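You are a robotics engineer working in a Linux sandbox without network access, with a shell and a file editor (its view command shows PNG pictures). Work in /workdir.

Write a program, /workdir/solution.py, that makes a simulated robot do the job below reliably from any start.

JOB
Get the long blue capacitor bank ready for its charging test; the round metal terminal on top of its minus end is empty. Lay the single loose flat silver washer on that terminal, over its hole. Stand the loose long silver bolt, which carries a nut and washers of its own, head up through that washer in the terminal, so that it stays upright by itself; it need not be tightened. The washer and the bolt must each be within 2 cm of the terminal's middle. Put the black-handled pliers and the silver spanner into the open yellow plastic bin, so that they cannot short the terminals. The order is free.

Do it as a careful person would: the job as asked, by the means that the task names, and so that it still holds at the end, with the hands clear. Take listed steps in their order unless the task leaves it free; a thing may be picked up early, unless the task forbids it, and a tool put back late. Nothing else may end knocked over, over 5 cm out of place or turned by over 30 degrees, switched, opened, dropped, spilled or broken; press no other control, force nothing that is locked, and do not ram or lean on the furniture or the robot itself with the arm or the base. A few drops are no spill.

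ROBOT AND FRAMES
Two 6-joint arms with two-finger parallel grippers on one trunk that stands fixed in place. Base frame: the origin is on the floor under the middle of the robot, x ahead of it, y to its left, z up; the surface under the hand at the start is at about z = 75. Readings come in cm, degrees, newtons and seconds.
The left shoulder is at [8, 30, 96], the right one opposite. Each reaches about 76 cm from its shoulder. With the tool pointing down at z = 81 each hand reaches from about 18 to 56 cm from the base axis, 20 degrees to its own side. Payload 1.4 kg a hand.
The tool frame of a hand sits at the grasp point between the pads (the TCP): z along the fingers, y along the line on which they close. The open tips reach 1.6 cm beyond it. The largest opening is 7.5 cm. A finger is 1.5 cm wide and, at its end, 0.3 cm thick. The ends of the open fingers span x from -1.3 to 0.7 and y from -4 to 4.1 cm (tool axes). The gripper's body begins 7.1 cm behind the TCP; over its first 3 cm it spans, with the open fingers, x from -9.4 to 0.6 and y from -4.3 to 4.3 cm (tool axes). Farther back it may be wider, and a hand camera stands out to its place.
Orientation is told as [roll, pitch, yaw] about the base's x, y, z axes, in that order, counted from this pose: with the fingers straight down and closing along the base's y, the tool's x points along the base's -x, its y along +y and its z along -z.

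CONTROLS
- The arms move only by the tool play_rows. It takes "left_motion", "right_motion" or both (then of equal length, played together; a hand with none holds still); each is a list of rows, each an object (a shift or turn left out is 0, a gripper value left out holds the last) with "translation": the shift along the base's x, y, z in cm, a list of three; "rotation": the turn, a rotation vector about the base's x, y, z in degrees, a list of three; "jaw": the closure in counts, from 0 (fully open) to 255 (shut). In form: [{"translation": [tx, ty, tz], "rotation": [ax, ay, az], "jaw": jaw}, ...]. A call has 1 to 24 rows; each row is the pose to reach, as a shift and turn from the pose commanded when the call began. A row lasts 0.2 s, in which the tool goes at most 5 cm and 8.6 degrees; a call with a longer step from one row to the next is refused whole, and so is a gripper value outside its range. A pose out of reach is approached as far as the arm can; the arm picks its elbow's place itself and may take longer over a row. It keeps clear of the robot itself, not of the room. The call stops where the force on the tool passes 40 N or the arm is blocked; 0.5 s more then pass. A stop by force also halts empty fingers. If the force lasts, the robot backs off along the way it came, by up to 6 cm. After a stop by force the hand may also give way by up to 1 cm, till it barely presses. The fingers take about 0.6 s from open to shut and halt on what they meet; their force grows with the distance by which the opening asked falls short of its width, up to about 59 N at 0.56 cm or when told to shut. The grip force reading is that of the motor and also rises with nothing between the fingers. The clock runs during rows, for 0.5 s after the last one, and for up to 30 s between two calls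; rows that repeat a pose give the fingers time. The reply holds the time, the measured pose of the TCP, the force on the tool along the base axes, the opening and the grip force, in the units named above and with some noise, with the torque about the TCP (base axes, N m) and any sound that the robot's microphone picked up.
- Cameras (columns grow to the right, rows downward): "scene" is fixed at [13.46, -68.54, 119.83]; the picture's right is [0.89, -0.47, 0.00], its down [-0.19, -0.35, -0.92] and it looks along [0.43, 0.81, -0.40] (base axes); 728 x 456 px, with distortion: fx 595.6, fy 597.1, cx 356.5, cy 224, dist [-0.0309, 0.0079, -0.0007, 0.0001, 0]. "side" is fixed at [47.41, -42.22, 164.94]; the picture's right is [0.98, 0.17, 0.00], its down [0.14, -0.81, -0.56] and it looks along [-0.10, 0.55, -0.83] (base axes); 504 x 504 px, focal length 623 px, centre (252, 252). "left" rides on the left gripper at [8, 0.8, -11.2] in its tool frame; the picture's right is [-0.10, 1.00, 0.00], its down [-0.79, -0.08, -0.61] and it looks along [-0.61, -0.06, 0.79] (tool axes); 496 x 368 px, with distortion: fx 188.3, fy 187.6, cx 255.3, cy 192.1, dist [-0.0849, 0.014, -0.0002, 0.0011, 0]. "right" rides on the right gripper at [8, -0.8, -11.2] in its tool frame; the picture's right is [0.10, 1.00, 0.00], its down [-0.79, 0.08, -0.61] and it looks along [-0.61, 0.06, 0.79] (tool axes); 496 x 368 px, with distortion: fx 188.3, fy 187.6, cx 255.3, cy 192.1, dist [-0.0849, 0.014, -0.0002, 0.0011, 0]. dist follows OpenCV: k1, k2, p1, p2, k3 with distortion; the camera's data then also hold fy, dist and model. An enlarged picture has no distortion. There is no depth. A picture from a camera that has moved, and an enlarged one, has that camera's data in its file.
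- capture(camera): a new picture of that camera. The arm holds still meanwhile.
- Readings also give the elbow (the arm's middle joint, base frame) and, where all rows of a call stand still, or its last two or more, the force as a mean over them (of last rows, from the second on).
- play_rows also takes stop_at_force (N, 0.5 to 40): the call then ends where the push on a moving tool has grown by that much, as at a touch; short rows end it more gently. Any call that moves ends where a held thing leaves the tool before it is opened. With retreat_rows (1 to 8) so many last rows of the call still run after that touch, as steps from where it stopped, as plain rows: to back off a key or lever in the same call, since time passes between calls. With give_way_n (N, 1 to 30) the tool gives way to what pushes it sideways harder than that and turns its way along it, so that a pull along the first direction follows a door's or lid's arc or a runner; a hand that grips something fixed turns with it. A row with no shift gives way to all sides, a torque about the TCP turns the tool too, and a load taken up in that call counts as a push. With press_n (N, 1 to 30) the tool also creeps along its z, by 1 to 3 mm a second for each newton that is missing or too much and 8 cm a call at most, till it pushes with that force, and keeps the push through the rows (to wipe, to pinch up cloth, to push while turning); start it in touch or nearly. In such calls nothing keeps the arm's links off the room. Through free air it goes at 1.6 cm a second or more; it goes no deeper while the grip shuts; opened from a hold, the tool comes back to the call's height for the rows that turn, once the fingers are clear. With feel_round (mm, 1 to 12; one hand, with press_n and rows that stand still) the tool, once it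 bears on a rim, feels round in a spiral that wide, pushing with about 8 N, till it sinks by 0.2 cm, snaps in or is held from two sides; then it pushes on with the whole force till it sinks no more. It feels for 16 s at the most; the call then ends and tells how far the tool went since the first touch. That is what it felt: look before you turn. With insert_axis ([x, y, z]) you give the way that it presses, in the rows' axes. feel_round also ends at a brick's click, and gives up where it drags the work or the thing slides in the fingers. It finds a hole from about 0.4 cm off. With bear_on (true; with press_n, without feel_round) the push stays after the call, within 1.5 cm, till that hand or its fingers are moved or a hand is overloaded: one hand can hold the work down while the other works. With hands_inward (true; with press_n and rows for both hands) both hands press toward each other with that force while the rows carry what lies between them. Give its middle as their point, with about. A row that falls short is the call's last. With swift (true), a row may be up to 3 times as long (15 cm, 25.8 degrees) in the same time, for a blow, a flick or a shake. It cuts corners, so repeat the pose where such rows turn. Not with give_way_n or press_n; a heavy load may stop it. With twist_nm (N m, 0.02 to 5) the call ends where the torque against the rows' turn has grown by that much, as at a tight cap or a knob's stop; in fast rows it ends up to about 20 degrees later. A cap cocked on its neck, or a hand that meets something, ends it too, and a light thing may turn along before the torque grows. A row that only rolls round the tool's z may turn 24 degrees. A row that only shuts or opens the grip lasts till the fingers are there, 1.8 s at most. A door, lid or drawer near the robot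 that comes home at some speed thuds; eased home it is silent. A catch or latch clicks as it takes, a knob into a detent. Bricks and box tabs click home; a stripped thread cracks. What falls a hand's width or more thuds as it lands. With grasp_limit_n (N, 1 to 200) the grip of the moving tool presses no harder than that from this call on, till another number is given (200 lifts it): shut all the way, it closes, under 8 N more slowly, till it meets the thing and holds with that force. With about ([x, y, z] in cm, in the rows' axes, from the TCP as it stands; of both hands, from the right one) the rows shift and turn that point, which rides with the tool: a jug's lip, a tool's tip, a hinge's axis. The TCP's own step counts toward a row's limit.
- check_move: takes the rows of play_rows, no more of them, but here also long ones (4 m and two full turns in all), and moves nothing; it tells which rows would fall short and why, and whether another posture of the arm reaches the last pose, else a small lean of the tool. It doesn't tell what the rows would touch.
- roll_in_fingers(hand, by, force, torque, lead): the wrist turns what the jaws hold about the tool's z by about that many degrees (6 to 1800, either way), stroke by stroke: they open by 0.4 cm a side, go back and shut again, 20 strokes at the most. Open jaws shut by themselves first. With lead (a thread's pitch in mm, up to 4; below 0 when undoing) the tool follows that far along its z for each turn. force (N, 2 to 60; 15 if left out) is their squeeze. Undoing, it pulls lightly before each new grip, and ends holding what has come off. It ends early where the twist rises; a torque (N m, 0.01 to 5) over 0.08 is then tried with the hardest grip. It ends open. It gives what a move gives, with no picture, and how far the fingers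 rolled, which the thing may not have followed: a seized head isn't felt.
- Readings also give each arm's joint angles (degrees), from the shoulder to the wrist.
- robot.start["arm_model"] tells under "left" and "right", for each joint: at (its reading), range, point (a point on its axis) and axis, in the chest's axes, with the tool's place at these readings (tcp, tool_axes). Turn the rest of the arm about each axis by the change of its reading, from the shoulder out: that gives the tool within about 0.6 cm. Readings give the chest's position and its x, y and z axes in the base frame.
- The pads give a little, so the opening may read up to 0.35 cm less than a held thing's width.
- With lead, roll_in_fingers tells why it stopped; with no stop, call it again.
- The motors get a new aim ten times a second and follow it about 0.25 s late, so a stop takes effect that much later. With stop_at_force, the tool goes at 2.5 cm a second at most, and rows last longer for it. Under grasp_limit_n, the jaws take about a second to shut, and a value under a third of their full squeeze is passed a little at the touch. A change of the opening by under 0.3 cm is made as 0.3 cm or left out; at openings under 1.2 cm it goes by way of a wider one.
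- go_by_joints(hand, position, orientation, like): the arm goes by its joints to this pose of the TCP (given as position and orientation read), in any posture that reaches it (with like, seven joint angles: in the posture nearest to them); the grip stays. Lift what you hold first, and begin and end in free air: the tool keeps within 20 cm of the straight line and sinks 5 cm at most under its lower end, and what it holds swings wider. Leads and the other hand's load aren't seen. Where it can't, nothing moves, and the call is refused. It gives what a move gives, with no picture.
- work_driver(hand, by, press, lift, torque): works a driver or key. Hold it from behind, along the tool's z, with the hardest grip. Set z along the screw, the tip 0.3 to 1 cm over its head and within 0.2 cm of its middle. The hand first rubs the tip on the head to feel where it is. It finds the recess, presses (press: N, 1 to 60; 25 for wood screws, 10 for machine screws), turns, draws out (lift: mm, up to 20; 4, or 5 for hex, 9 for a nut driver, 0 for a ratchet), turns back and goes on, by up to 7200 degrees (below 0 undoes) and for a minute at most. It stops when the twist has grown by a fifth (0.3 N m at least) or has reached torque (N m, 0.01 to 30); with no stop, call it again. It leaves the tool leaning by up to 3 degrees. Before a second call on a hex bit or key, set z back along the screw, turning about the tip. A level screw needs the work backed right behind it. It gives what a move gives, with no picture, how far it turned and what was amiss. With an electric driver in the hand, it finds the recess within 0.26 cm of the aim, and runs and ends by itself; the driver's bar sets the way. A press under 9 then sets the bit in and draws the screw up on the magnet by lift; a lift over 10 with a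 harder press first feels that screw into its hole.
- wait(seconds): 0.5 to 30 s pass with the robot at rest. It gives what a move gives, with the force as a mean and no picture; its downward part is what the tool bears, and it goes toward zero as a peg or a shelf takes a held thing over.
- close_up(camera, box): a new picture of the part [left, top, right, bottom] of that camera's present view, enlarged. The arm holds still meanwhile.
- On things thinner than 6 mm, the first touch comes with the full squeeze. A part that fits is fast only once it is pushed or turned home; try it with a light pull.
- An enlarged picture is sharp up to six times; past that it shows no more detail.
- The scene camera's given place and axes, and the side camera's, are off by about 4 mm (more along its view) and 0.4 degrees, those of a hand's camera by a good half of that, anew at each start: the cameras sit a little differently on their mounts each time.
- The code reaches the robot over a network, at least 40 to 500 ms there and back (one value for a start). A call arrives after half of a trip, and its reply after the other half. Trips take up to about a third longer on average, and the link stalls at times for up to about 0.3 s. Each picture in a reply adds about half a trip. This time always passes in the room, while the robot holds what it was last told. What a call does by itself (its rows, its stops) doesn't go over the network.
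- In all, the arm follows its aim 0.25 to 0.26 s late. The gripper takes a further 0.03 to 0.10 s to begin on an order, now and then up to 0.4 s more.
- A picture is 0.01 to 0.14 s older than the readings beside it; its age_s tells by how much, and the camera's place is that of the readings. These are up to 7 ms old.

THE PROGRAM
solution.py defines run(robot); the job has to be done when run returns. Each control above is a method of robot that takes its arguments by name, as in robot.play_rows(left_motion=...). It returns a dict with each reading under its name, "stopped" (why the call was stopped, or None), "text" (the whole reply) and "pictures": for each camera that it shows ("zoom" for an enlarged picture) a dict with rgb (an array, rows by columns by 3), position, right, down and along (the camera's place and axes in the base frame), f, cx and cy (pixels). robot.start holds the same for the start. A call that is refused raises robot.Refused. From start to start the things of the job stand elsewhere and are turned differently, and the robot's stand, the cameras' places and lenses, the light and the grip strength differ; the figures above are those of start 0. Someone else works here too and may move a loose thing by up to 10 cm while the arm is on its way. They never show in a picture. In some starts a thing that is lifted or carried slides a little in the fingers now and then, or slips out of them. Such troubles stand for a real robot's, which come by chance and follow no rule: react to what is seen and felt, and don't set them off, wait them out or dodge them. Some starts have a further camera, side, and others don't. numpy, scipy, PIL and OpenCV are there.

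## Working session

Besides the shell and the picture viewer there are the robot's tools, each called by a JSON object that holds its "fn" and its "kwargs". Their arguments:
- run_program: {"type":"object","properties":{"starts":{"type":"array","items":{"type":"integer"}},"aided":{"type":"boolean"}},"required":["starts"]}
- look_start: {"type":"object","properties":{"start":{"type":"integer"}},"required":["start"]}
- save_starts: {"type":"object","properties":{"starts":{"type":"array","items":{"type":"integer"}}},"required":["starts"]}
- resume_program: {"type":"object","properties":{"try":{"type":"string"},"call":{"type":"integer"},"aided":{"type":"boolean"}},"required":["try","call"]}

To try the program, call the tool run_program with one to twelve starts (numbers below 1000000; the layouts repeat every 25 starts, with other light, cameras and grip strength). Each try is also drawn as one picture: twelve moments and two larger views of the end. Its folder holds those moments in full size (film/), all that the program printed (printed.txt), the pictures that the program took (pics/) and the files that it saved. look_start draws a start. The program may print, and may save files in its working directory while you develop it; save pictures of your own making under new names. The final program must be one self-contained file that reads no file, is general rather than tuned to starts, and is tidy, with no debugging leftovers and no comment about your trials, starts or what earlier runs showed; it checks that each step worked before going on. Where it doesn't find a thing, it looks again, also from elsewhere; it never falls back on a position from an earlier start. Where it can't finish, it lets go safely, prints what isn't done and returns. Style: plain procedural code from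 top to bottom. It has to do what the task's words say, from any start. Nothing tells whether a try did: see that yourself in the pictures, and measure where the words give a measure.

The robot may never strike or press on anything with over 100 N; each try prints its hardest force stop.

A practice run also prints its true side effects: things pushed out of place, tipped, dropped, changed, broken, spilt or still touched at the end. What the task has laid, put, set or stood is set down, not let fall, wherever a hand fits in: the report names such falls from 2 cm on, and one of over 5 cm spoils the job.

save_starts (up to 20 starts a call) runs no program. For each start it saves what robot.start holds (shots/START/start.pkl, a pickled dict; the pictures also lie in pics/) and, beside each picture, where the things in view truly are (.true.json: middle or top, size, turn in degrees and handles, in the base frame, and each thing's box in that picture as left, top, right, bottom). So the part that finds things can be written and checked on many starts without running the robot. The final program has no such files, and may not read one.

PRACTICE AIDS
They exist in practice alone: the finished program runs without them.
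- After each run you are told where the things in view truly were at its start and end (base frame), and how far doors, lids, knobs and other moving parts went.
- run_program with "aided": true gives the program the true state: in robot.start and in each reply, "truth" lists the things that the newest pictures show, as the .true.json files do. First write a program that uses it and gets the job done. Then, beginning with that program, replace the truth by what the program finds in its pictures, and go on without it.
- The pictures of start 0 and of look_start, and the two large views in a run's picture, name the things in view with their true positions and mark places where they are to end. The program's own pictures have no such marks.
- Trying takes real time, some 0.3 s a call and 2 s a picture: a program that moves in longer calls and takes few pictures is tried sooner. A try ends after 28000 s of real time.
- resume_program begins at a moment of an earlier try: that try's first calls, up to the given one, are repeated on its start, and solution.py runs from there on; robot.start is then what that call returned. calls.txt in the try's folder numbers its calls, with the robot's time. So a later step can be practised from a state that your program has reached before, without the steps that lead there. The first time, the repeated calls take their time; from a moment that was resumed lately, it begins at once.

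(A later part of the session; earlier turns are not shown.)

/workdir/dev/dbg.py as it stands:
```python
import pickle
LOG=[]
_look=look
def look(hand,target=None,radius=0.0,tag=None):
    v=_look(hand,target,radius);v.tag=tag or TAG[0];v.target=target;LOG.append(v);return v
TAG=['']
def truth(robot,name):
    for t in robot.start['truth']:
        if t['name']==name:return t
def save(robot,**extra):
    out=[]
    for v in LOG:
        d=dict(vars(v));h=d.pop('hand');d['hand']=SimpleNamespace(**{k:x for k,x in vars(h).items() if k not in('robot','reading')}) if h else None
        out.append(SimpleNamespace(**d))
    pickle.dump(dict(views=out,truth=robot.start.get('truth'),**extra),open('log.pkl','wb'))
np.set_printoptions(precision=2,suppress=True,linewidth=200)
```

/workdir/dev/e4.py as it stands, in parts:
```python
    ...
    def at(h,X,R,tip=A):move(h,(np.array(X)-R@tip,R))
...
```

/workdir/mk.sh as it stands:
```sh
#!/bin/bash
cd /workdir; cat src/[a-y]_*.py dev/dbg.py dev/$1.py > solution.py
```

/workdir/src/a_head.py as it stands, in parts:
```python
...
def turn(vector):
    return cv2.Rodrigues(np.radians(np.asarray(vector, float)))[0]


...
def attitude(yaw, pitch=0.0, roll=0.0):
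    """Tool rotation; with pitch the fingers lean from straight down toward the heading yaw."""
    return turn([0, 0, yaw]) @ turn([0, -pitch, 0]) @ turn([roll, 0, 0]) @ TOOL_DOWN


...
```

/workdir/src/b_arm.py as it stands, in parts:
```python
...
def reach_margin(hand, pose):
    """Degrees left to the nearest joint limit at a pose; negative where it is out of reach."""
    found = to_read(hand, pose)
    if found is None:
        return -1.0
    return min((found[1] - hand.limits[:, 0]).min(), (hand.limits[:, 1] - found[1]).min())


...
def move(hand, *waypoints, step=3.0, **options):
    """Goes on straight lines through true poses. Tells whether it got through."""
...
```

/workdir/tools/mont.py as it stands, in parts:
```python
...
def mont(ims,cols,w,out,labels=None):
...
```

{"fn": "run_program", "kwargs": {"starts": [0,1,2,3,4,5,6,7], "aided": true}}

```text
start 0: the program crashed; ended at 122 s after 80 calls; force stops 0; side effects: none; picture: runs/007_start0/film.png
truly, at the start (base frame, cm): washer middle [53.0, 10.0, 75.1], turned -90.0 degrees; supercapacitor bank middle [43.5, 34.9, 82.1], turned -82.0 degrees; minus terminal bolt middle [34.0, 25.0, 78.4], turned -90.0 degrees; pliers middle [38.8, 10.1, 75.6], turned 81.0 degrees; parts bin middle [53.9, -8.2, 81.2], turned 91.0 degrees; spanner middle [36.0, -9.0, 75.4], turned -90.0 degrees; minus terminal nut middle [34.0, 25.0, 76.5], turned to 90.0 degrees (shut 0.0, open 12470.0); minus terminal washer middle [34.0, 25.0, 75.8], slid to -0.02 (shut 0.0, open 4.3); marker pen middle [47.0, -34.0, 75.9], turned 7.0 degrees; pen middle [45.0, -41.0, 75.5], turned -6.0 degrees; glass fuse middle [57.0, -23.5, 75.3], turned -65.0 degrees; plus terminal washer middle [41.3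, 50.6, 89.4], slid to -0.0 (shut 0.0, open 2.7); plus spring washer middle [41.3, 50.6, 89.6], slid to 0.03 (shut 0.0, open 2.8); plus terminal nut middle [41.3, 50.6, 90.0], turned to 90.0 degrees (shut 0.0, open 7862.0); plus terminal bolt middle [41.3, 50.6, 91.1], turned -82.0 degrees; pliers handle middle [36.7, 10.3, 75.6], turned to 5.0 degrees (shut 0.0, open 34.0)
truly, at the end (base frame, cm): washer middle [53.0, 10.0, 75.1], turned -90.0 degrees; supercapacitor bank middle [43.5, 34.9, 82.1], turned -82.0 degrees; minus terminal bolt middle [34.0, 25.0, 78.4], turned -90.0 degrees; pliers middle [38.8, 10.1, 75.6], turned 81.0 degrees; parts bin middle [53.9, -8.2, 81.2], turned 91.0 degrees; spanner middle [36.0, -9.0, 75.4], turned -90.0 degrees; plus terminal bolt middle [41.3, 50.6, 91.1], turned -82.0 degrees; plus terminal nut middle [41.3, 50.6, 90.0], turned to 90.0 degrees (shut 0.0, open 7862.0); plus terminal washer middle [41.3, 50.6, 89.4], slid to -0.0 (shut 0.0, open 2.7); minus terminal nut middle [34.0, 25.0, 76.5], turned to 90.0 degrees (shut 0.0, open 12470.0); minus terminal washer middle [34.0, 25.0, 75.8], slid to -0.02 (shut 0.0, open 4.3); marker pen middle [47.0, -34.0, 75.9], turned 7.0 degrees; glass fuse middle [57.0, -23.5, 75.3], turned -65.0 degrees; pen middle [45.0, -41.0, 75.5], turned -6.0 degrees; ceramic fuse middle [61.0, -24.7, 75.3], turned -105.0 degrees; pliers handle middle [36.7, 10.3, 75.6], turned to 5.0 degrees (shut 0.0, open 34.0)
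truly, parts that move: minus terminal nut turns from 0 (shut) to 12470 (open) degrees: 90 at the start, 90 to 90 on the way, 90 at the end; minus terminal washer slides from 0 (shut) to 43 (open) mm: -0.2 at the start, -0.2 to -0.2 on the way, -0.2 at the end; plus terminal washer slides from 0 (shut) to 27 (open) mm: -0 at the start, -0 to -0 on the way, -0 at the end; plus spring washer slides from 0 (shut) to 28 (open) mm: 0.3 at the start, 0.3 to 0.3 on the way, 0.3 at the end; plus terminal nut turns from 0 (shut) to 7862 (open) degrees: 90 at the start, 90 to 90 on the way, 90 at the end; pliers handle turns from 0 (shut) to 34 (open) degrees: 5 at the start, 5 to 5 on the way, 5 at the end; black alligator clip lever turns from 0 (shut) to 38 (open) degrees: -0 at the start, -0 to -0 on the way, -0 at the end; multimeter range dial turns from 0 (shut) to 180 (open) degrees: 54 at the start, 54 to 54 on the way, 54 at the end
[725, 625]
[ 0.4   0.16  0.2   1.75  3.24 -2.15] [0.   0.23 0.41 1.29 1.4  0.  ] [-0.18  0.11 -0.13] [-0.2  -0.36 -0.01] [ 0.98 -0.89  0.25]
[ 0.32  0.02  0.58 -1.1   0.86 -1.05] [0.   0.22 0.51 0.94 1.36 0.  ] [-0.15  0.11  0.11] [ 0.04 -0.22 -0.03] [0.08 0.09 0.34]
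Traceback (most recent call last):
  File "solution.py", line 451, in run
    at(Rt,Sp+[4,0,20],attitude(0,0));look(Rt,Sp,10,'spanner')
    ~~^^^^^^^^^^^^^^^^^^^^^^^^^^^^^^
  File "solution.py", line 434, in at
    def at(h,X,R,tip=A):move(h,(np.array(X)-R@tip,R))
                        ~~~~^^^^^^^^^^^^^^^^^^^^^^^^^
  File "solution.py", line 187, in move
    raise Failed("a pose is out of reach")
<run_path>.Failed: a pose is out of reach

start 1: the program ran to its end; ended at 113 s after 88 calls; force stops 0; side effects: none; picture: runs/007_start1/film.png
truly, at the start (base frame, cm): washer middle [48.0, 5.0, 75.1], turned -90.0 degrees; supercapacitor bank middle [38.5, 29.9, 82.1], turned -82.0 degrees; minus terminal bolt middle [29.0, 20.0, 78.4], turned -90.0 degrees; pliers middle [33.8, 5.1, 75.6], turned 81.0 degrees; parts bin middle [48.0, -17.0, 81.2], turned -90.0 degrees; spanner middle [28.6, -18.1, 75.4], turned 84.0 degrees; marker pen middle [42.0, -39.0, 75.9], turned 7.0 degrees; minus terminal nut middle [29.0, 20.0, 76.5], turned to 90.0 degrees (shut 0.0, open 12470.0); minus terminal washer middle [29.0, 20.0, 75.8], slid to -0.02 (shut 0.0, open 4.3); plus terminal washer middle [36.3, 45.6, 89.4], slid to -0.0 (shut 0.0, open 2.7); plus spring washer middle [36.3, 45.6, 89.6], slid to 0.03 (shut 0.0, open 2.8); plus terminal nut middle [36.3, 45.6, 90.0], turned to 90.0 degrees (shut 0.0, open 7862.0); plus terminal bolt middle [36.3, 45.6, 91.1], turned -82.0 degrees; glass fuse middle [52.0, -28.5, 75.3], turned -65.0 degrees; pen middle [40.0, -46.0, 75.5], turned -6.0 degrees; ceramic fuse middle [56.0, -29.7, 75.3], turned -105.0 degrees
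truly, at the end (base frame, cm): washer middle [48.0, 5.0, 75.1], turned -90.0 degrees; supercapacitor bank middle [38.5, 29.9, 82.1], turned -82.0 degrees; minus terminal bolt middle [29.0, 20.0, 78.4], turned -90.0 degrees; pliers middle [33.8, 5.1, 75.6], turned 81.0 degrees; parts bin middle [48.0, -17.0, 81.2], turned -90.0 degrees; spanner middle [28.6, -18.1, 75.4], turned 84.0 degrees; plus terminal bolt middle [36.3, 45.6, 91.1], turned -82.0 degrees; plus terminal nut middle [36.3, 45.6, 90.0], turned to 90.0 degrees (shut 0.0, open 7862.0); plus terminal washer middle [36.3, 45.6, 89.4], slid to -0.0 (shut 0.0, open 2.7); minus terminal nut middle [29.0, 20.0, 76.5], turned to 90.0 degrees (shut 0.0, open 12470.0); minus terminal washer middle [29.0, 20.0, 75.8], slid to -0.02 (shut 0.0, open 4.3); marker pen middle [42.0, -39.0, 75.9], turned 7.0 degrees; pen middle [40.0, -46.0, 75.5], turned -6.0 degrees; adapter plus wire middle [46.4, 39.0, 75.4]; adapter minus wire middle [48.0, 31.6, 75.2]; red clip lead middle [50.1, 39.0, 75.8]
truly, parts that move: minus terminal nut turns from 0 (shut) to 12470 (open) degrees: 90 at the start, 90 to 90 on the way, 90 at the end; minus terminal washer slides from 0 (shut) to 43 (open) mm: -0.2 at the start, -0.2 to -0.2 on the way, -0.2 at the end; plus terminal washer slides from 0 (shut) to 27 (open) mm: -0 at the start, -0 to -0 on the way, -0 at the end; plus spring washer slides from 0 (shut) to 28 (open) mm: 0.3 at the start, 0.3 to 0.3 on the way, 0.3 at the end; plus terminal nut turns from 0 (shut) to 7862 (open) degrees: 90 at the start, 90 to 90 on the way, 90 at the end; pliers handle turns from 0 (shut) to 34 (open) degrees: 5 at the start, 5 to 5 on the way, 5 at the end; black alligator clip lever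 turns from 0 (shut) to 38 (open) degrees: -0 at the start, -0 to -0 on the way, -0 at the end; multimeter range dial turns from 0 (shut) to 180 (open) degrees: 54 at the start, 54 to 54 on the way, 54 at the end
[587, 477]
[-0.56 -0.54  0.32  2.12 -1.86 -2.38] [0.   0.31 0.98 2.46 1.54 0.  ] [ 0.47  0.09 -0.57] [-0.05 -0.12  0.  ] [1.43 0.22 0.08]
[-0.23  0.02  0.16 -0.71 -2.33  1.68] [0.   0.34 0.47 1.77 1.31 0.  ] [ 0.07 -0.16 -0.1 ] [ 0.1  -0.1   0.04] [-0.09 -0.75  0.27]

start 2: the program crashed; ended at 70 s after 56 calls; force stops 0; side effects: none; picture: runs/007_start2/film.png
truly, at the start (base frame, cm): washer middle [53.0, 0.0, 75.1], turned -90.0 degrees; supercapacitor bank middle [43.5, 24.9, 82.1], turned -82.0 degrees; minus terminal bolt middle [34.0, 15.0, 78.4], turned -90.0 degrees; pliers middle [38.8, 0.1, 75.6], turned 81.0 degrees; parts bin middle [53.0, -22.0, 81.2], turned -90.0 degrees; spanner middle [33.0, -19.7, 75.4], turned 85.0 degrees; plus terminal washer middle [41.3, 40.6, 89.4], slid to -0.0 (shut 0.0, open 2.7); plus terminal nut middle [41.3, 40.6, 90.0], turned to 90.0 degrees (shut 0.0, open 7862.0); plus terminal bolt middle [41.3, 40.6, 91.1], turned -82.0 degrees; minus terminal nut middle [34.0, 15.0, 76.5], turned to 90.0 degrees (shut 0.0, open 12470.0); minus terminal washer middle [34.0, 15.0, 75.8], slid to -0.02 (shut 0.0, open 4.3); marker pen middle [47.0, -44.0, 75.9], turned 7.0 degrees; glass fuse middle [57.0, -33.5, 75.3], turned -65.0 degrees; adapter plus wire middle [51.4, 34.0, 75.4]; pen middle [45.0, -51.0, 75.5], turned -6.0 degrees; ceramic fuse middle [61.0, -34.7, 75.3], turned -105.0 degrees
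truly, at the end (base frame, cm): washer middle [53.0, 0.0, 75.1], turned -90.0 degrees; supercapacitor bank middle [43.5, 24.9, 82.1], turned -82.0 degrees; minus terminal bolt middle [34.0, 15.0, 78.4], turned -90.0 degrees; pliers middle [38.8, 0.1, 75.6], turned 81.0 degrees; parts bin middle [53.0, -22.0, 81.2], turned -90.0 degrees; spanner middle [33.0, -19.7, 75.4], turned 85.0 degrees; black banana plug middle [60.1, 13.2, 78.3], turned -97.0 degrees; pliers handle middle [36.7, 0.3, 75.6], turned to 5.0 degrees (shut 0.0, open 34.0); minus terminal nut middle [34.0, 15.0, 76.5], turned to 90.0 degrees (shut 0.0, open 12470.0); red banana plug middle [60.4, 15.1, 78.3], turned -97.0 degrees; minus terminal washer middle [34.0, 15.0, 75.8], slid to -0.02 (shut 0.0, open 4.3); black alligator clip middle [45.9, -5.7, 75.6], turned 138.0 degrees; black alligator clip lever middle [45.2, -6.0, 75.6], turned to -0.0 degrees (shut 0.0, open 38.0); black clip lead middle [58.7, 4.3, 75.2]; multimeter range dial middle [64.4, 13.7, 78.4], turned to 54.0 degrees (shut 0.0, open 180.0); black meter lead middle [56.6, 22.2, 76.2]
truly, parts that move: plus terminal washer slides from 0 (shut) to 27 (open) mm: -0 at the start, -0 to -0 on the way, -0 at the end; plus terminal nut turns from 0 (shut) to 7862 (open) degrees: 90 at the start, 90 to 90 on the way, 90 at the end; minus terminal nut turns from 0 (shut) to 12470 (open) degrees: 90 at the start, 90 to 90 on the way, 90 at the end; minus terminal washer slides from 0 (shut) to 43 (open) mm: -0.2 at the start, -0.2 to -0.2 on the way, -0.2 at the end; black alligator clip lever turns from 0 (shut) to 38 (open) degrees: -0 at the start, -0 to -0 on the way, -0 at the end; pliers handle turns from 0 (shut) to 34 (open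) degrees: 5 at the start, 5 to 5 on the way, 5 at the end; plus spring washer slides from 0 (shut) to 28 (open) mm: 0.3 at the start, 0.3 to 0.3 on the way, 0.3 at the end; multimeter range dial turns from 0 (shut) to 180 (open) degrees: 54 at the start, 54 to 54 on the way, 54 at the end
[774, 405]
[-0.4   0.22  0.39  0.48 -1.26  3.42] [0.   0.21 0.58 1.73 1.57 0.  ] [ 0.05  0.   -0.44] [-0.07 -0.19 -0.01] [0.67 0.42 0.46]
[-0.41  0.54  0.43  0.49 -1.68  0.12] [0.   0.32 0.58 1.74 1.43 0.  ] [ 0.15 -0.06 -0.23] [ 0.09 -0.13  0.02] [ 0.74 -0.21  0.54]
Traceback (most recent call last):
  File "solution.py", line 441, in run
    at(L,W+[-4,0,22],attitude(0,25));look(L,W,9,'washer')
    ~~^^^^^^^^^^^^^^^^^^^^^^^^^^^^^^
  File "solution.py", line 434, in at
    def at(h,X,R,tip=A):move(h,(np.array(X)-R@tip,R))
                        ~~~~^^^^^^^^^^^^^^^^^^^^^^^^^
  File "solution.py", line 187, in move
    raise Failed("a pose is out of reach")
<run_path>.Failed: a pose is out of reach

start 3: the program crashed; ended at 71 s after 56 calls; force stops 0; side effects: none; picture: runs/007_start3/film.png
truly, at the start (base frame, cm): washer middle [58.0, 10.0, 75.1], turned -90.0 degrees; supercapacitor bank middle [48.5, 34.9, 82.1], turned -82.0 degrees; minus terminal bolt middle [39.0, 25.0, 78.4], turned -90.0 degrees; pliers middle [43.8, 10.1, 75.6], turned 81.0 degrees; parts bin middle [58.0, -12.0, 81.2], turned -90.0 degrees; spanner middle [38.2, -10.0, 75.4], turned 83.0 degrees; minus terminal nut middle [39.0, 25.0, 76.5], turned to 90.0 degrees (shut 0.0, open 12470.0); minus terminal washer middle [39.0, 25.0, 75.8], slid to -0.02 (shut 0.0, open 4.3); marker pen middle [52.0, -34.0, 75.9], turned 7.0 degrees; pen middle [50.0, -41.0, 75.5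], turned -6.0 degrees; plus terminal washer middle [46.3, 50.6, 89.4], slid to -0.0 (shut 0.0, open 2.7); plus spring washer middle [46.3, 50.6, 89.6], slid to 0.03 (shut 0.0, open 2.8); plus terminal nut middle [46.3, 50.6, 90.0], turned to 90.0 degrees (shut 0.0, open 7862.0); plus terminal bolt middle [46.3, 50.6, 91.1], turned -82.0 degrees; adapter minus wire middle [58.0, 36.6, 75.2]; pliers handle middle [41.7, 10.3, 75.6], turned to 5.0 degrees (shut 0.0, open 34.0)
truly, at the end (base frame, cm): washer middle [58.0, 10.0, 75.1], turned -90.0 degrees; supercapacitor bank middle [48.5, 34.9, 82.1], turned -82.0 degrees; minus terminal bolt middle [39.0, 25.0, 78.4], turned -90.0 degrees; pliers middle [43.8, 10.1, 75.6], turned 81.0 degrees; parts bin middle [58.0, -12.0, 81.2], turned -90.0 degrees; spanner middle [38.2, -10.0, 75.4], turned 83.0 degrees; pliers handle middle [41.7, 10.3, 75.6], turned to 5.0 degrees (shut 0.0, open 34.0); black banana plug middle [65.1, 23.2, 78.3], turned -97.0 degrees; minus terminal nut middle [39.0, 25.0, 76.5], turned to 90.0 degrees (shut 0.0, open 12470.0); red banana plug middle [65.4, 25.1, 78.3], turned -97.0 degrees; minus terminal washer middle [39.0, 25.0, 75.8], slid to -0.02 (shut 0.0, open 4.3); black alligator clip middle [50.9, 4.3, 75.6], turned 138.0 degrees; black alligator clip lever middle [50.2, 4.0, 75.6], turned to -0.0 degrees (shut 0.0, open 38.0); black clip lead middle [63.7, 14.3, 75.2]; multimeter range dial middle [69.4, 23.7, 78.4], turned to 54.0 degrees (shut 0.0, open 180.0); black meter lead middle [61.6, 32.2, 76.2]
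truly, parts that move: minus terminal nut turns from 0 (shut) to 12470 (open) degrees: 90 at the start, 90 to 90 on the way, 90 at the end; minus terminal washer slides from 0 (shut) to 43 (open) mm: -0.2 at the start, -0.2 to -0.2 on the way, -0.2 at the end; plus terminal washer slides from 0 (shut) to 27 (open) mm: -0 at the start, -0 to -0 on the way, -0 at the end; plus spring washer slides from 0 (shut) to 28 (open) mm: 0.3 at the start, 0.3 to 0.3 on the way, 0.3 at the end; plus terminal nut turns from 0 (shut) to 7862 (open) degrees: 90 at the start, 90 to 90 on the way, 90 at the end; pliers handle turns from 0 (shut) to 34 (open) degrees: 5 at the start, 5 to 5 on the way, 5 at the end; black alligator clip lever turns from 0 (shut) to 38 (open) degrees: -0 at the start, -0 to -0 on the way, -0 at the end; minus spring washer slides from 0 (shut) to 44 (open) mm: 0.3 at the start, 0.3 to 0.3 on the way, 0.3 at the end
[682, 667]
[-0.56 -0.1   0.17 -5.62 -1.25  0.4 ] [ 0.    0.5  -0.03  0.76  1.39  0.  ] [ 0.18  0.12 -0.12] [ 0.08 -0.05 -0.02] [-2.23  0.12  0.58]
[-0.48  0.46  0.32  1.94 -0.97 -2.16] [0.   0.29 0.32 1.65 1.57 0.  ] [-0.16  0.35 -0.12] [-0.02 -0.16 -0.08] [1.16 0.08 0.38]
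Traceback (most recent call last):
  File "solution.py", line 441, in run
    at(L,W+[-4,0,22],attitude(0,25));look(L,W,9,'washer')
    ~~^^^^^^^^^^^^^^^^^^^^^^^^^^^^^^
  File "solution.py", line 434, in at
    def at(h,X,R,tip=A):move(h,(np.array(X)-R@tip,R))
                        ~~~~^^^^^^^^^^^^^^^^^^^^^^^^^
  File "solution.py", line 187, in move
    raise Failed("a pose is out of reach")
<run_path>.Failed: a pose is out of reach

start 4: the program crashed; ended at 67 s after 56 calls; force stops 0; side effects: none; picture: runs/007_start4/film.png
truly, at the start (base frame, cm): washer middle [53.0, 0.0, 75.1], turned -90.0 degrees; supercapacitor bank middle [43.5, 24.9, 82.1], turned -82.0 degrees; minus terminal bolt middle [34.0, 15.0, 78.4], turned -90.0 degrees; pliers middle [38.8, 0.1, 75.6], turned 81.0 degrees; parts bin middle [53.0, -22.0, 81.2], turned -90.0 degrees; spanner middle [34.3, -20.0, 75.4], turned 75.0 degrees; plus terminal washer middle [41.3, 40.6, 89.4], slid to -0.0 (shut 0.0, open 2.7); plus terminal nut middle [41.3, 40.6, 90.0], turned to 90.0 degrees (shut 0.0, open 7862.0); plus terminal bolt middle [41.3, 40.6, 91.1], turned -82.0 degrees; minus terminal nut middle [34.0, 15.0, 76.5], turned to 90.0 degrees (shut 0.0, open 12470.0); marker pen middle [47.0, -44.0, 75.9], turned 7.0 degrees; minus terminal washer middle [34.0, 15.0, 75.8], slid to -0.02 (shut 0.0, open 4.3); glass fuse middle [57.0, -33.5, 75.3], turned -65.0 degrees; pen middle [45.0, -51.0, 75.5], turned -6.0 degrees; adapter plus wire middle [51.4, 34.0, 75.4]; ceramic fuse middle [61.0, -34.7, 75.3], turned -105.0 degrees
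truly, at the end (base frame, cm): washer middle [53.0, 0.0, 75.1], turned -90.0 degrees; supercapacitor bank middle [43.5, 24.9, 82.1], turned -82.0 degrees; minus terminal bolt middle [34.0, 15.0, 78.4], turned -90.0 degrees; pliers middle [38.8, 0.1, 75.6], turned 81.0 degrees; parts bin middle [53.0, -22.0, 81.2], turned -90.0 degrees; spanner middle [34.3, -20.0, 75.4], turned 75.0 degrees; pliers handle middle [36.7, 0.3, 75.6], turned to 5.0 degrees (shut 0.0, open 34.0); black banana plug middle [60.1, 13.2, 78.3], turned -97.0 degrees; minus terminal nut middle [34.0, 15.0, 76.5], turned to 90.0 degrees (shut 0.0, open 12470.0); red banana plug middle [60.4, 15.1, 78.3], turned -97.0 degrees; minus terminal washer middle [34.0, 15.0, 75.8], slid to -0.02 (shut 0.0, open 4.3); black alligator clip middle [45.9, -5.7, 75.6], turned 138.0 degrees; black alligator clip lever middle [45.2, -6.0, 75.6], turned to -0.0 degrees (shut 0.0, open 38.0); black clip lead middle [58.7, 4.3, 75.2]; multimeter range dial middle [64.4, 13.7, 78.4], turned to 54.0 degrees (shut 0.0, open 180.0); black meter lead middle [56.6, 22.2, 76.2]
truly, parts that move: plus terminal washer slides from 0 (shut) to 27 (open) mm: -0 at the start, -0 to -0 on the way, -0 at the end; plus terminal nut turns from 0 (shut) to 7862 (open) degrees: 90 at the start, 90 to 90 on the way, 90 at the end; minus terminal nut turns from 0 (shut) to 12470 (open) degrees: 90 at the start, 90 to 90 on the way, 90 at the end; minus terminal washer slides from 0 (shut) to 43 (open) mm: -0.2 at the start, -0.2 to -0.2 on the way, -0.2 at the end; black alligator clip lever turns from 0 (shut) to 38 (open) degrees: -0 at the start, -0 to -0 on the way, -0 at the end; pliers handle turns from 0 (shut) to 34 (open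) degrees: 5 at the start, 5 to 5 on the way, 5 at the end; plus spring washer slides from 0 (shut) to 28 (open) mm: 0.3 at the start, 0.3 to 0.3 on the way, 0.3 at the end; fan rotor turns from 0 (shut) to 360 (open) degrees: -0 at the start, -0 to -0 on the way, -0 at the end
[667, 595]
[-0.4   0.28  0.81  0.93 -1.93  0.44] [0.   0.18 0.46 1.13 1.52 0.  ] [-0.28 -0.22 -0.17] [-0.12 -0.24  0.04] [1.21 0.46 0.5 ]
[ 0.22  0.34 -0.06  2.71  2.45 -1.58] [0.   0.32 0.49 1.74 1.35 0.  ] [ 0.12 -0.02 -0.25] [-0.13 -0.1  -0.  ] [1.21 0.67 0.09]
Traceback (most recent call last):
  File "solution.py", line 441, in run
    at(L,W+[-4,0,22],attitude(0,25));look(L,W,9,'washer')
    ~~^^^^^^^^^^^^^^^^^^^^^^^^^^^^^^
  File "solution.py", line 434, in at
    def at(h,X,R,tip=A):move(h,(np.array(X)-R@tip,R))
                        ~~~~^^^^^^^^^^^^^^^^^^^^^^^^^
  File "solution.py", line 187, in move
    raise Failed("a pose is out of reach")
<run_path>.Failed: a pose is out of reach

start 5: the program ran to its end; ended at 137 s after 88 calls; force stops 0; side effects: none; picture: runs/007_start5/film.png
truly, at the start (base frame, cm): washer middle [48.0, 10.0, 75.1], turned -90.0 degrees; supercapacitor bank middle [38.5, 34.9, 82.1], turned -82.0 degrees; minus terminal bolt middle [29.0, 25.0, 78.4], turned -90.0 degrees; pliers middle [33.8, 10.1, 75.6], turned 81.0 degrees; parts bin middle [48.0, -12.0, 81.2], turned -90.0 degrees; spanner middle [30.0, -14.0, 75.4], turned -85.0 degrees; minus terminal nut middle [29.0, 25.0, 76.5], turned to 90.0 degrees (shut 0.0, open 12470.0); marker pen middle [42.0, -34.0, 75.9], turned 7.0 degrees; minus terminal washer middle [29.0, 25.0, 75.8], slid to -0.02 (shut 0.0, open 4.3); pen middle [40.0, -41.0, 75.5], turned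 -6.0 degrees; glass fuse middle [52.0, -23.5, 75.3], turned -65.0 degrees; plus terminal washer middle [36.3, 50.6, 89.4], slid to -0.0 (shut 0.0, open 2.7); plus spring washer middle [36.3, 50.6, 89.6], slid to 0.03 (shut 0.0, open 2.8); plus terminal nut middle [36.3, 50.6, 90.0], turned to 90.0 degrees (shut 0.0, open 7862.0); ceramic fuse middle [56.0, -24.7, 75.3], turned -105.0 degrees; plus terminal bolt middle [36.3, 50.6, 91.1], turned -82.0 degrees
truly, at the end (base frame, cm): washer middle [48.0, 10.0, 75.1], turned -90.0 degrees; supercapacitor bank middle [38.5, 34.9, 82.1], turned -82.0 degrees; minus terminal bolt middle [29.0, 25.0, 78.4], turned -90.0 degrees; pliers middle [33.8, 10.1, 75.6], turned 81.0 degrees; parts bin middle [48.0, -12.0, 81.2], turned -90.0 degrees; spanner middle [30.0, -14.0, 75.4], turned -85.0 degrees; plus terminal bolt middle [36.3, 50.6, 91.1], turned -82.0 degrees; plus terminal nut middle [36.3, 50.6, 90.0], turned to 90.0 degrees (shut 0.0, open 7862.0); plus terminal washer middle [36.3, 50.6, 89.4], slid to -0.0 (shut 0.0, open 2.7); minus terminal nut middle [29.0, 25.0, 76.5], turned to 90.0 degrees (shut 0.0, open 12470.0); minus terminal washer middle [29.0, 25.0, 75.8], slid to -0.02 (shut 0.0, open 4.3); marker pen middle [42.0, -34.0, 75.9], turned 7.0 degrees; pen middle [40.0, -41.0, 75.5], turned -6.0 degrees; adapter minus wire middle [48.0, 36.6, 75.2]; pliers handle middle [31.7, 10.3, 75.6], turned to 5.0 degrees (shut 0.0, open 34.0); adapter plus wire middle [46.4, 44.0, 75.4]
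truly, parts that move: minus terminal nut turns from 0 (shut) to 12470 (open) degrees: 90 at the start, 90 to 90 on the way, 90 at the end; minus terminal washer slides from 0 (shut) to 43 (open) mm: -0.2 at the start, -0.2 to -0.2 on the way, -0.2 at the end; plus terminal washer slides from 0 (shut) to 27 (open) mm: -0 at the start, -0 to -0 on the way, -0 at the end; plus spring washer slides from 0 (shut) to 28 (open) mm: 0.3 at the start, 0.3 to 0.3 on the way, 0.3 at the end; plus terminal nut turns from 0 (shut) to 7862 (open) degrees: 90 at the start, 90 to 90 on the way, 90 at the end; pliers handle turns from 0 (shut) to 34 (open) degrees: 5 at the start, 5 to 5 on the way, 5 at the end; black alligator clip lever turns from 0 (shut) to 38 (open) degrees: -0 at the start, -0 to -0 on the way, -0 at the end; multimeter range dial turns from 0 (shut) to 180 (open) degrees: 54 at the start, 54 to 54 on the way, 54 at the end
[481, 327]
[-0.28  0.14  0.47 -2.32  2.33 -4.19] [0.   0.2  0.19 0.77 1.29 0.  ] [-0.24  0.16 -0.12] [ 0.06 -0.06 -0.02] [-0.57 -1.06  0.52]
[-0.07  0.19  0.23 -0.64 -0.81  1.26] [0.   0.24 0.74 2.45 1.25 0.  ] [-0.02 -0.18 -0.23] [-0.02 -0.25  0.04] [ 0.11 -0.34  0.43]

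start 6: the program ran to its end; ended at 126 s after 88 calls; force stops 0; side effects: none; picture: runs/007_start6/film.png
truly, at the start (base frame, cm): washer middle [48.0, 0.0, 75.1], turned -90.0 degrees; supercapacitor bank middle [38.5, 24.9, 82.1], turned -82.0 degrees; minus terminal bolt middle [29.0, 15.0, 78.4], turned -90.0 degrees; pliers middle [33.8, 0.1, 75.6], turned 81.0 degrees; parts bin middle [51.8, -19.4, 81.2], turned 81.0 degrees; spanner middle [30.0, -29.9, 75.4], turned -75.0 degrees; plus terminal washer middle [36.3, 40.6, 89.4], slid to -0.0 (shut 0.0, open 2.7); plus terminal nut middle [36.3, 40.6, 90.0], turned to 90.0 degrees (shut 0.0, open 7862.0); plus terminal bolt middle [36.3, 40.6, 91.1], turned -82.0 degrees; glass fuse middle [52.0, -33.5, 75.3], turned -65.0 degrees; marker pen middle [42.0, -44.0, 75.9], turned 7.0 degrees; minus terminal nut middle [29.0, 15.0, 76.5], turned to 90.0 degrees (shut 0.0, open 12470.0); minus terminal washer middle [29.0, 15.0, 75.8], slid to -0.02 (shut 0.0, open 4.3); adapter plus wire middle [46.4, 34.0, 75.4]; ceramic fuse middle [56.0, -34.7, 75.3], turned -105.0 degrees; adapter minus wire middle [48.0, 26.6, 75.2]
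truly, at the end (base frame, cm): washer middle [48.0, 0.0, 75.1], turned -90.0 degrees; supercapacitor bank middle [38.5, 24.9, 82.1], turned -82.0 degrees; minus terminal bolt middle [29.0, 15.0, 78.4], turned -90.0 degrees; pliers middle [33.8, 0.1, 75.6], turned 81.0 degrees; parts bin middle [51.8, -19.4, 81.2], turned 81.0 degrees; spanner middle [30.0, -29.9, 75.4], turned -75.0 degrees; plus terminal bolt middle [36.3, 40.6, 91.1], turned -82.0 degrees; plus terminal nut middle [36.3, 40.6, 90.0], turned to 90.0 degrees (shut 0.0, open 7862.0); plus terminal washer middle [36.3, 40.6, 89.4], slid to -0.0 (shut 0.0, open 2.7); minus terminal nut middle [29.0, 15.0, 76.5], turned to 90.0 degrees (shut 0.0, open 12470.0); minus terminal washer middle [29.0, 15.0, 75.8], slid to -0.02 (shut 0.0, open 4.3); marker pen middle [42.0, -44.0, 75.9], turned 7.0 degrees; adapter plus wire middle [46.4, 34.0, 75.4]; adapter plus wire middle [45.5, 42.3, 75.5]; red tape flag middle [46.9, 39.6, 75.2], turned -90.0 degrees; adapter minus wire middle [48.0, 26.6, 75.2]
truly, parts that move: plus terminal washer slides from 0 (shut) to 27 (open) mm: -0 at the start, -0 to -0 on the way, -0 at the end; plus terminal nut turns from 0 (shut) to 7862 (open) degrees: 90 at the start, 90 to 90 on the way, 90 at the end; minus terminal nut turns from 0 (shut) to 12470 (open) degrees: 90 at the start, 90 to 90 on the way, 90 at the end; minus terminal washer slides from 0 (shut) to 43 (open) mm: -0.2 at the start, -0.2 to -0.2 on the way, -0.2 at the end; black alligator clip lever turns from 0 (shut) to 38 (open) degrees: -0 at the start, -0 to -0 on the way, -0 at the end; pliers handle turns from 0 (shut) to 34 (open) degrees: 5 at the start, 5 to 5 on the way, 5 at the end; plus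 spring washer slides from 0 (shut) to 28 (open) mm: 0.3 at the start, 0.3 to 0.3 on the way, 0.3 at the end; multimeter range dial turns from 0 (shut) to 180 (open) degrees: 54 at the start, 54 to 54 on the way, 54 at the end
[772, 637]
[-0.09 -0.11 -0.12 -0.7   0.75  1.32] [0.   0.29 0.37 1.45 1.51 0.  ] [ 0.14 -0.07 -0.34] [ 0.19 -0.13  0.01] [-0.24 -0.13  0.12]
[-0.14  0.18  0.21 -2.   -1.14  0.81] [0.   0.31 0.49 1.62 1.34 0.  ] [-0.05  0.08 -0.12] [ 0.01 -0.06 -0.01] [-0.49 -0.34  0.57]

start 7: the program crashed; ended at 62 s after 56 calls; force stops 0; side effects: none; picture: runs/007_start7/film.png
truly, at the start (base frame, cm): washer middle [53.0, 0.0, 75.1], turned -90.0 degrees; supercapacitor bank middle [43.5, 24.9, 82.1], turned -82.0 degrees; minus terminal bolt middle [34.0, 15.0, 78.4], turned -90.0 degrees; pliers middle [38.8, 0.1, 75.6], turned 81.0 degrees; parts bin middle [56.2, -19.5, 81.2], turned -90.0 degrees; spanner middle [37.9, -20.6, 75.4], turned -88.0 degrees; plus terminal washer middle [41.3, 40.6, 89.4], slid to -0.0 (shut 0.0, open 2.7); plus terminal nut middle [41.3, 40.6, 90.0], turned to 90.0 degrees (shut 0.0, open 7862.0); plus terminal bolt middle [41.3, 40.6, 91.1], turned -82.0 degrees; minus terminal nut middle [34.0, 15.0, 76.5], turned to 90.0 degrees (shut 0.0, open 12470.0); marker pen middle [47.0, -44.0, 75.9], turned 7.0 degrees; minus terminal washer middle [34.0, 15.0, 75.8], slid to -0.02 (shut 0.0, open 4.3); glass fuse middle [57.0, -33.5, 75.3], turned -65.0 degrees; adapter plus wire middle [51.4, 34.0, 75.4]; pen middle [45.0, -51.0, 75.5], turned -6.0 degrees; ceramic fuse middle [61.0, -34.7, 75.3], turned -105.0 degrees
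truly, at the end (base frame, cm): washer middle [53.0, 0.0, 75.1], turned -90.0 degrees; supercapacitor bank middle [43.5, 24.9, 82.1], turned -82.0 degrees; minus terminal bolt middle [34.0, 15.0, 78.4], turned -90.0 degrees; pliers middle [38.8, 0.1, 75.6], turned 81.0 degrees; parts bin middle [56.2, -19.5, 81.2], turned -90.0 degrees; spanner middle [37.9, -20.6, 75.4], turned -88.0 degrees; black banana plug middle [60.1, 13.2, 78.3], turned -97.0 degrees; pliers handle middle [36.7, 0.3, 75.6], turned to 5.0 degrees (shut 0.0, open 34.0); minus terminal nut middle [34.0, 15.0, 76.5], turned to 90.0 degrees (shut 0.0, open 12470.0); red banana plug middle [60.4, 15.1, 78.3], turned -97.0 degrees; minus terminal washer middle [34.0, 15.0, 75.8], slid to -0.02 (shut 0.0, open 4.3); black alligator clip middle [45.9, -5.7, 75.6], turned 138.0 degrees; black alligator clip lever middle [45.2, -6.0, 75.6], turned to -0.0 degrees (shut 0.0, open 38.0); black clip lead middle [58.7, 4.3, 75.2]; multimeter range dial middle [64.4, 13.7, 78.4], turned to 54.0 degrees (shut 0.0, open 180.0); black meter lead middle [56.6, 22.2, 76.2]
truly, parts that move: plus terminal washer slides from 0 (shut) to 27 (open) mm: -0 at the start, -0 to -0 on the way, -0 at the end; plus terminal nut turns from 0 (shut) to 7862 (open) degrees: 90 at the start, 90 to 90 on the way, 90 at the end; minus terminal nut turns from 0 (shut) to 12470 (open) degrees: 90 at the start, 90 to 90 on the way, 90 at the end; minus terminal washer slides from 0 (shut) to 43 (open) mm: -0.2 at the start, -0.2 to -0.2 on the way, -0.2 at the end; black alligator clip lever turns from 0 (shut) to 38 (open) degrees: -0 at the start, -0 to -0 on the way, -0 at the end; pliers handle turns from 0 (shut) to 34 (open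) degrees: 5 at the start, 5 to 5 on the way, 5 at the end; plus spring washer slides from 0 (shut) to 28 (open) mm: 0.3 at the start, 0.3 to 0.3 on the way, 0.3 at the end; fan rotor turns from 0 (shut) to 360 (open) degrees: -0 at the start, -0 to -0 on the way, -0 at the end
[845, 611]
[-0.18 -0.15  0.37  0.65  0.24 -1.21] [0.   0.19 0.61 1.66 1.57 0.  ] [ 0.12  0.06 -0.27] [-0.07 -0.12 -0.  ] [ 0.57 -0.14  0.07]
[-0.6   0.15 -0.21  4.99 -2.17 -0.3 ] [0.   0.48 0.41 2.16 1.41 0.  ] [ 0.16  0.   -0.15] [ 0.22 -0.19 -0.01] [ 2.29 -0.37 -0.07]
Traceback (most recent call last):
  File "solution.py", line 441, in run
    at(L,W+[-4,0,22],attitude(0,25));look(L,W,9,'washer')
    ~~^^^^^^^^^^^^^^^^^^^^^^^^^^^^^^
  File "solution.py", line 434, in at
    def at(h,X,R,tip=A):move(h,(np.array(X)-R@tip,R))
                        ~~~~^^^^^^^^^^^^^^^^^^^^^^^^^
  File "solution.py", line 187, in move
    raise Failed("a pose is out of reach")
<run_path>.Failed: a pose is out of reach
```

```bash
cd /workdir; cat tools/mont.py; cat > dev/lib.py <<'EOF'
import sys,pickle,glob,os
sys.path.insert(0,'/workdir/tools')
from mont import mont
src=''.join(open(f).read() for f in sorted(glob.glob('/workdir/src/[a-y]_*.py')))
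exec(compile(src,'SRC','exec'))
open('/tmp/SRC.py','w').write(src)
np.set_printoptions(precision=2,suppress=True,linewidth=200)
def load(run):
    d=pickle.load(open(f'/workdir/runs/{run}/log.pkl','rb'))
    d['T']={t['name']:t for t in (d.get('truth') or [])}
    return d
def tagged(d,tag): return [v for v in d['views'] if v.tag==tag]
EOF
cat > /tmp/a.py <<'EOF'
exec(open('/workdir/dev/lib.py').read())
d=load('007_start1')
vs=[v for v in d['views'] if v.tag!='survey']
mont([v.rgb for v in vs],4,420,'/workdir/pics/m.png',[v.tag for v in vs])
EOF
python3 /tmp/a.py
```

```text
import sys,cv2,numpy as np
def mont(ims,cols,w,out,labels=None):
    o=[]
    h=max(int(i.shape[0]*w/i.shape[1]) for i in ims)
    h=min(h,int(w*1.2))
    for k,i in enumerate(ims):
        s=min(w/i.shape[1],h/i.shape[0])
        r=cv2.resize(i,(int(i.shape[1]*s),int(i.shape[0]*s)),interpolation=cv2.INTER_AREA if s<1 else cv2.INTER_CUBIC)
        c=np.zeros((h,w,3),np.uint8); c[:r.shape[0],:r.shape[1]]=r
        if labels: cv2.putText(c,str(labels[k]),(3,14),0,0.45,(0,255,255),1,cv2.LINE_AA)
        o.append(c)
    while len(o)%cols: o.append(np.zeros_like(o[0]))
    cv2.imwrite(out,np.vstack([np.hstack(o[i:i+cols]) for i in range(0,len(o),cols)]))
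if __name__=='__main__':
    out,cols,w=sys.argv[1],int(sys.argv[2]),int(sys.argv[3])
    fs=sys.argv[4:]
    mont([cv2.imread(f) for f in fs],cols,w,out,[f.replace('runs/','').replace('/pics/',' ')[-34:] for f in fs])
```

View /workdir/pics/m.png

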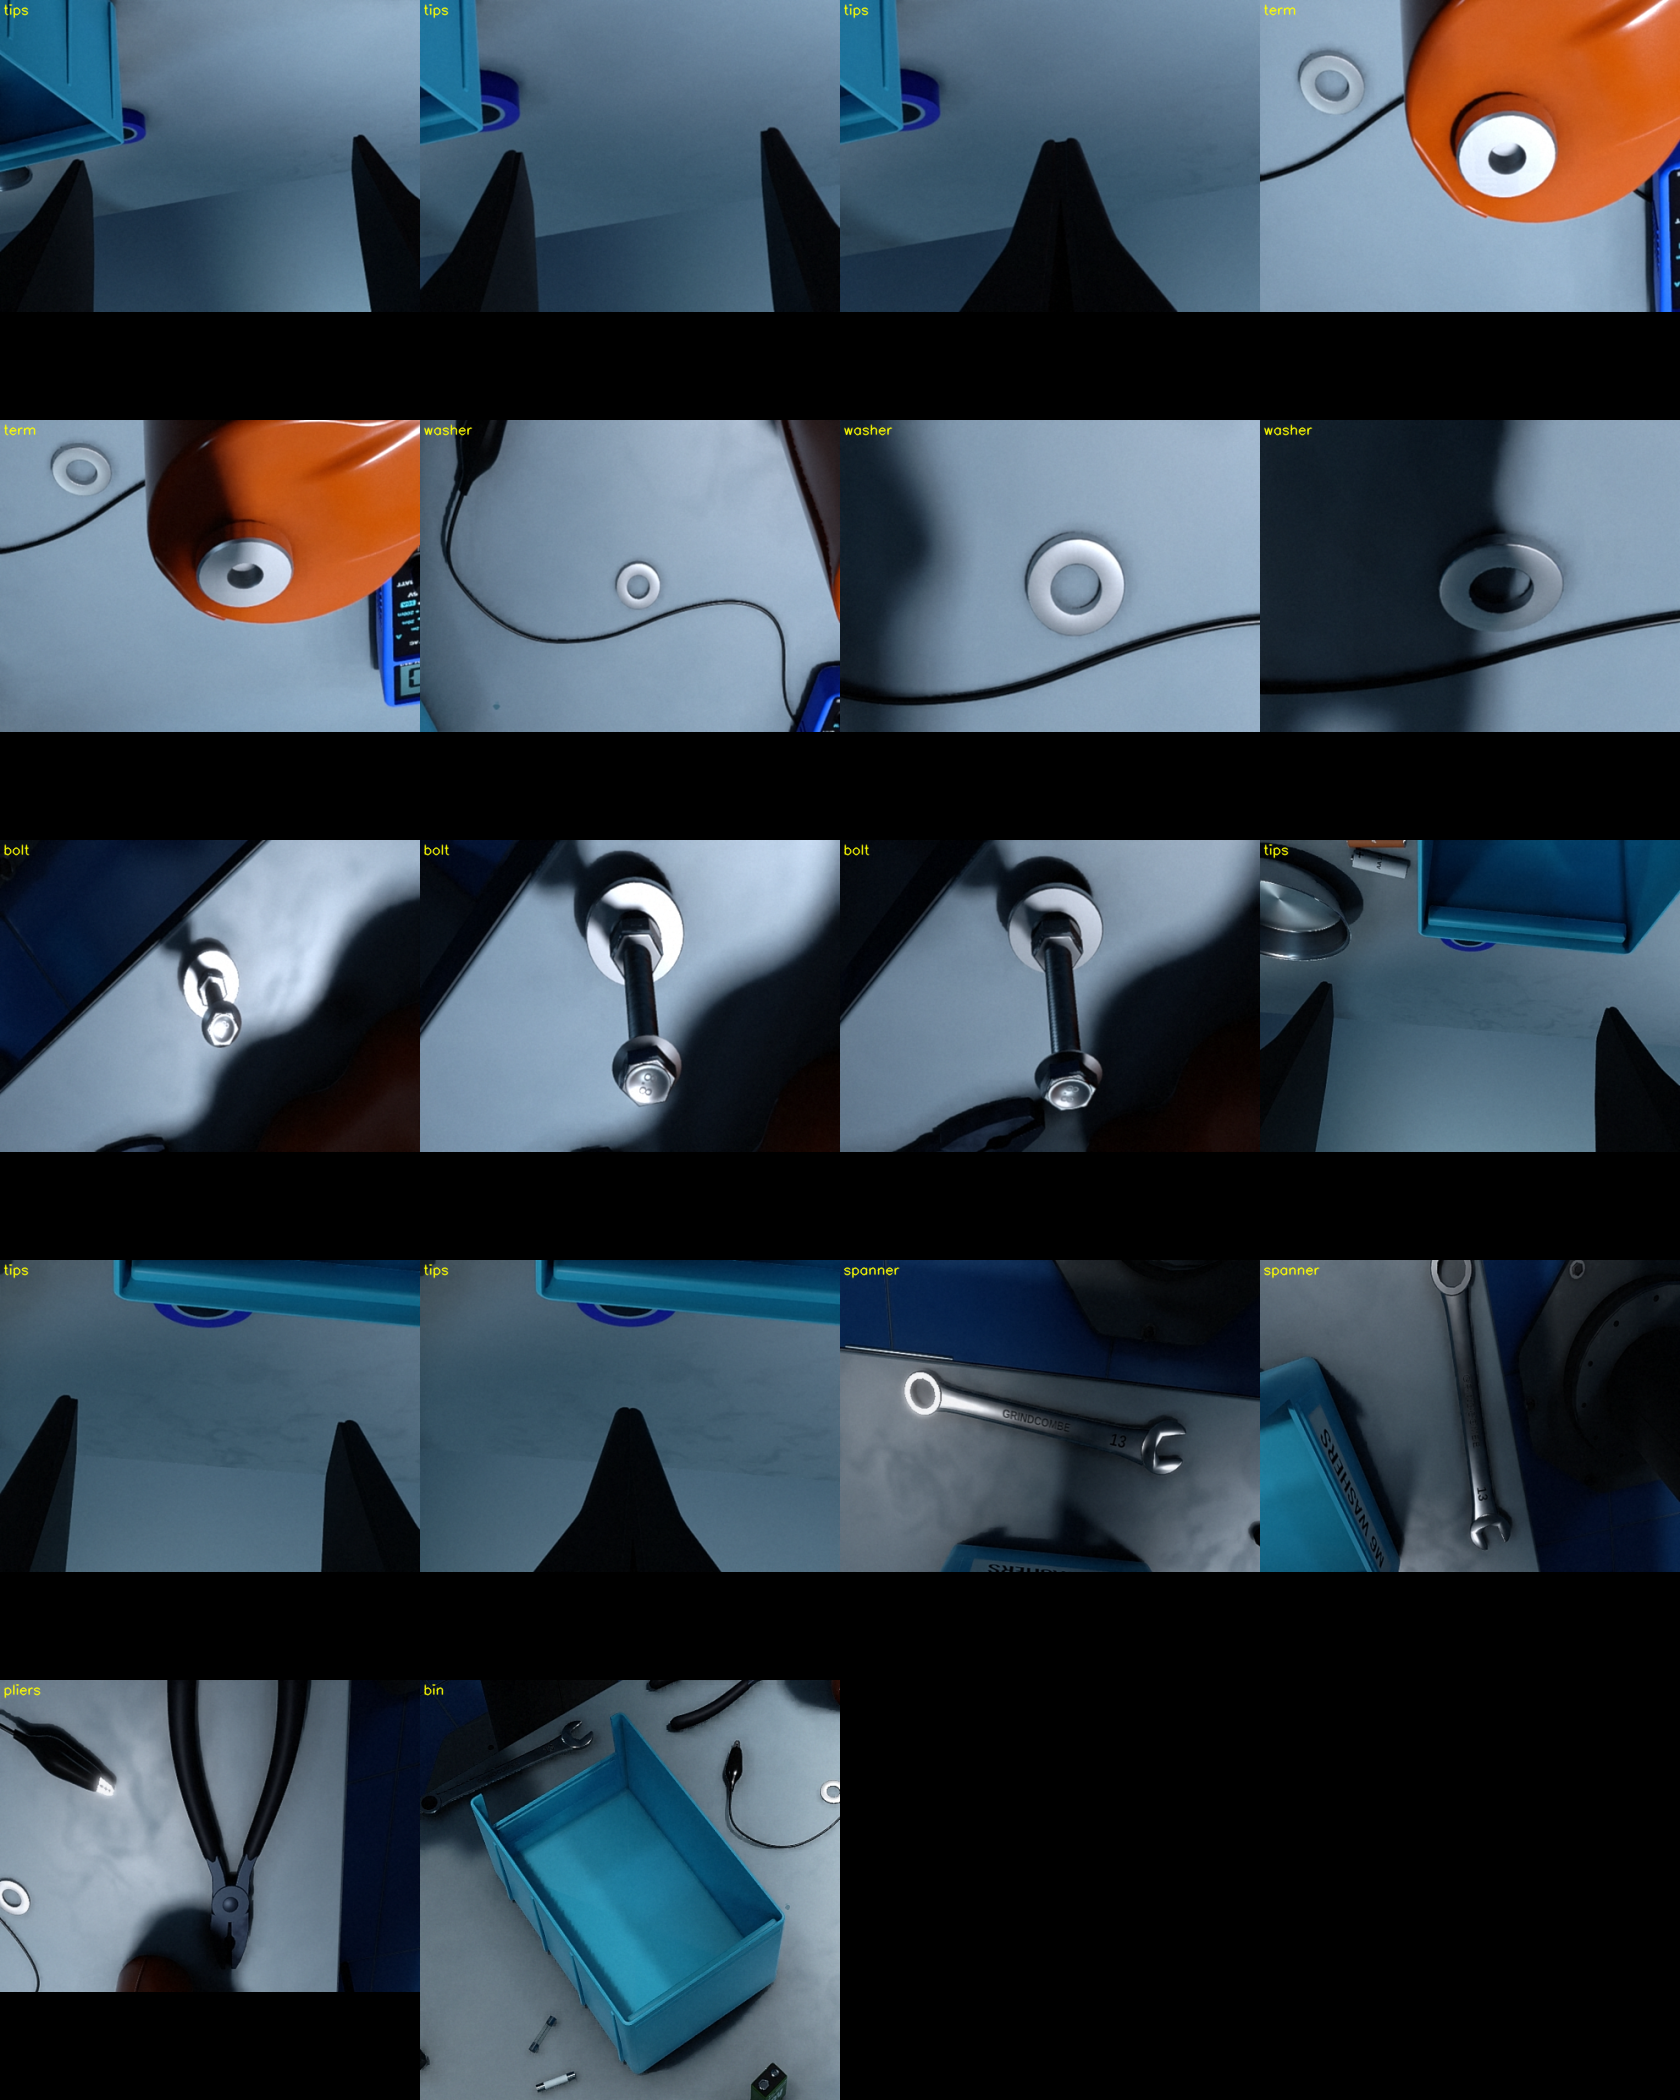

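```bash
cd /workdir; python3 - <<'EOF'
s=open('dev/e4.py').read()
s=s.replace("""    def at(h,X,R,tip=A):move(h,(np.array(X)-R@tip,R))
""","""    def at(h,X,R,tip=A):
        for k in range(12):
            Q=R@turn([0,-4*k,0]);pose=(np.array(X)-Q@tip,Q)
            if reach_margin(h,pose)>3:return move(h,pose)
        print('unreachable',X)
""")
open('dev/e4.py','w').write(s)
s=open('dev/lib.py').read()
s+='''
def show(ims,cols,w,labels=None,out='/workdir/pics/m.png'):
    ims=[np.ascontiguousarray(i[...,::-1] if i.ndim==3 else np.dstack([i]*3)) for i in ims]
    mont(ims,cols,w,out,labels)
def bright(v,g=0.55): return (255*(v.rgb/255.)**g).astype(np.uint8)
def dots(im,px,col=(255,0,0),r=1):
    for p in np.reshape(px,(-1,2)):
        if abs(p).max()<5000: cv2.circle(im,(int(round(p[0]*16)),int(round(p[1]*16))),int(r*16),col,-1,cv2.LINE_AA,4)
    return im
'''
open('dev/lib.py','w').write(s)
exec(open('dev/lib.py').read())
print(attitude(0,10)@turn([0,-4,0])@[0,0,1],attitude(0,14)@[0,0,1],attitude(0,10)@turn([0,4,0])@[0,0,1])
d=load('007_start1');print(d['T']['washer'],d['T']['minus terminal bolt'])
EOF
./mk.sh e4
```

```text
[ 0.24  0.   -0.97] [ 0.24  0.   -0.97] [ 0.1   0.   -0.99]
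{'name': 'washer', 'centre': [48.0, 5.0, 75.1], 'size': [2.4, 2.4, 0.3], 'yaw': -90.0, 'tilt': 0, 'foot_top_z': [75.0, 75.3]} {'name': 'minus terminal bolt', 'centre': [29.0, 20.0, 78.4], 'size': [1.8, 1.8, 6.8], 'yaw': -90.0, 'tilt': 0, 'foot_top_z': [75.0, 81.8]}
```

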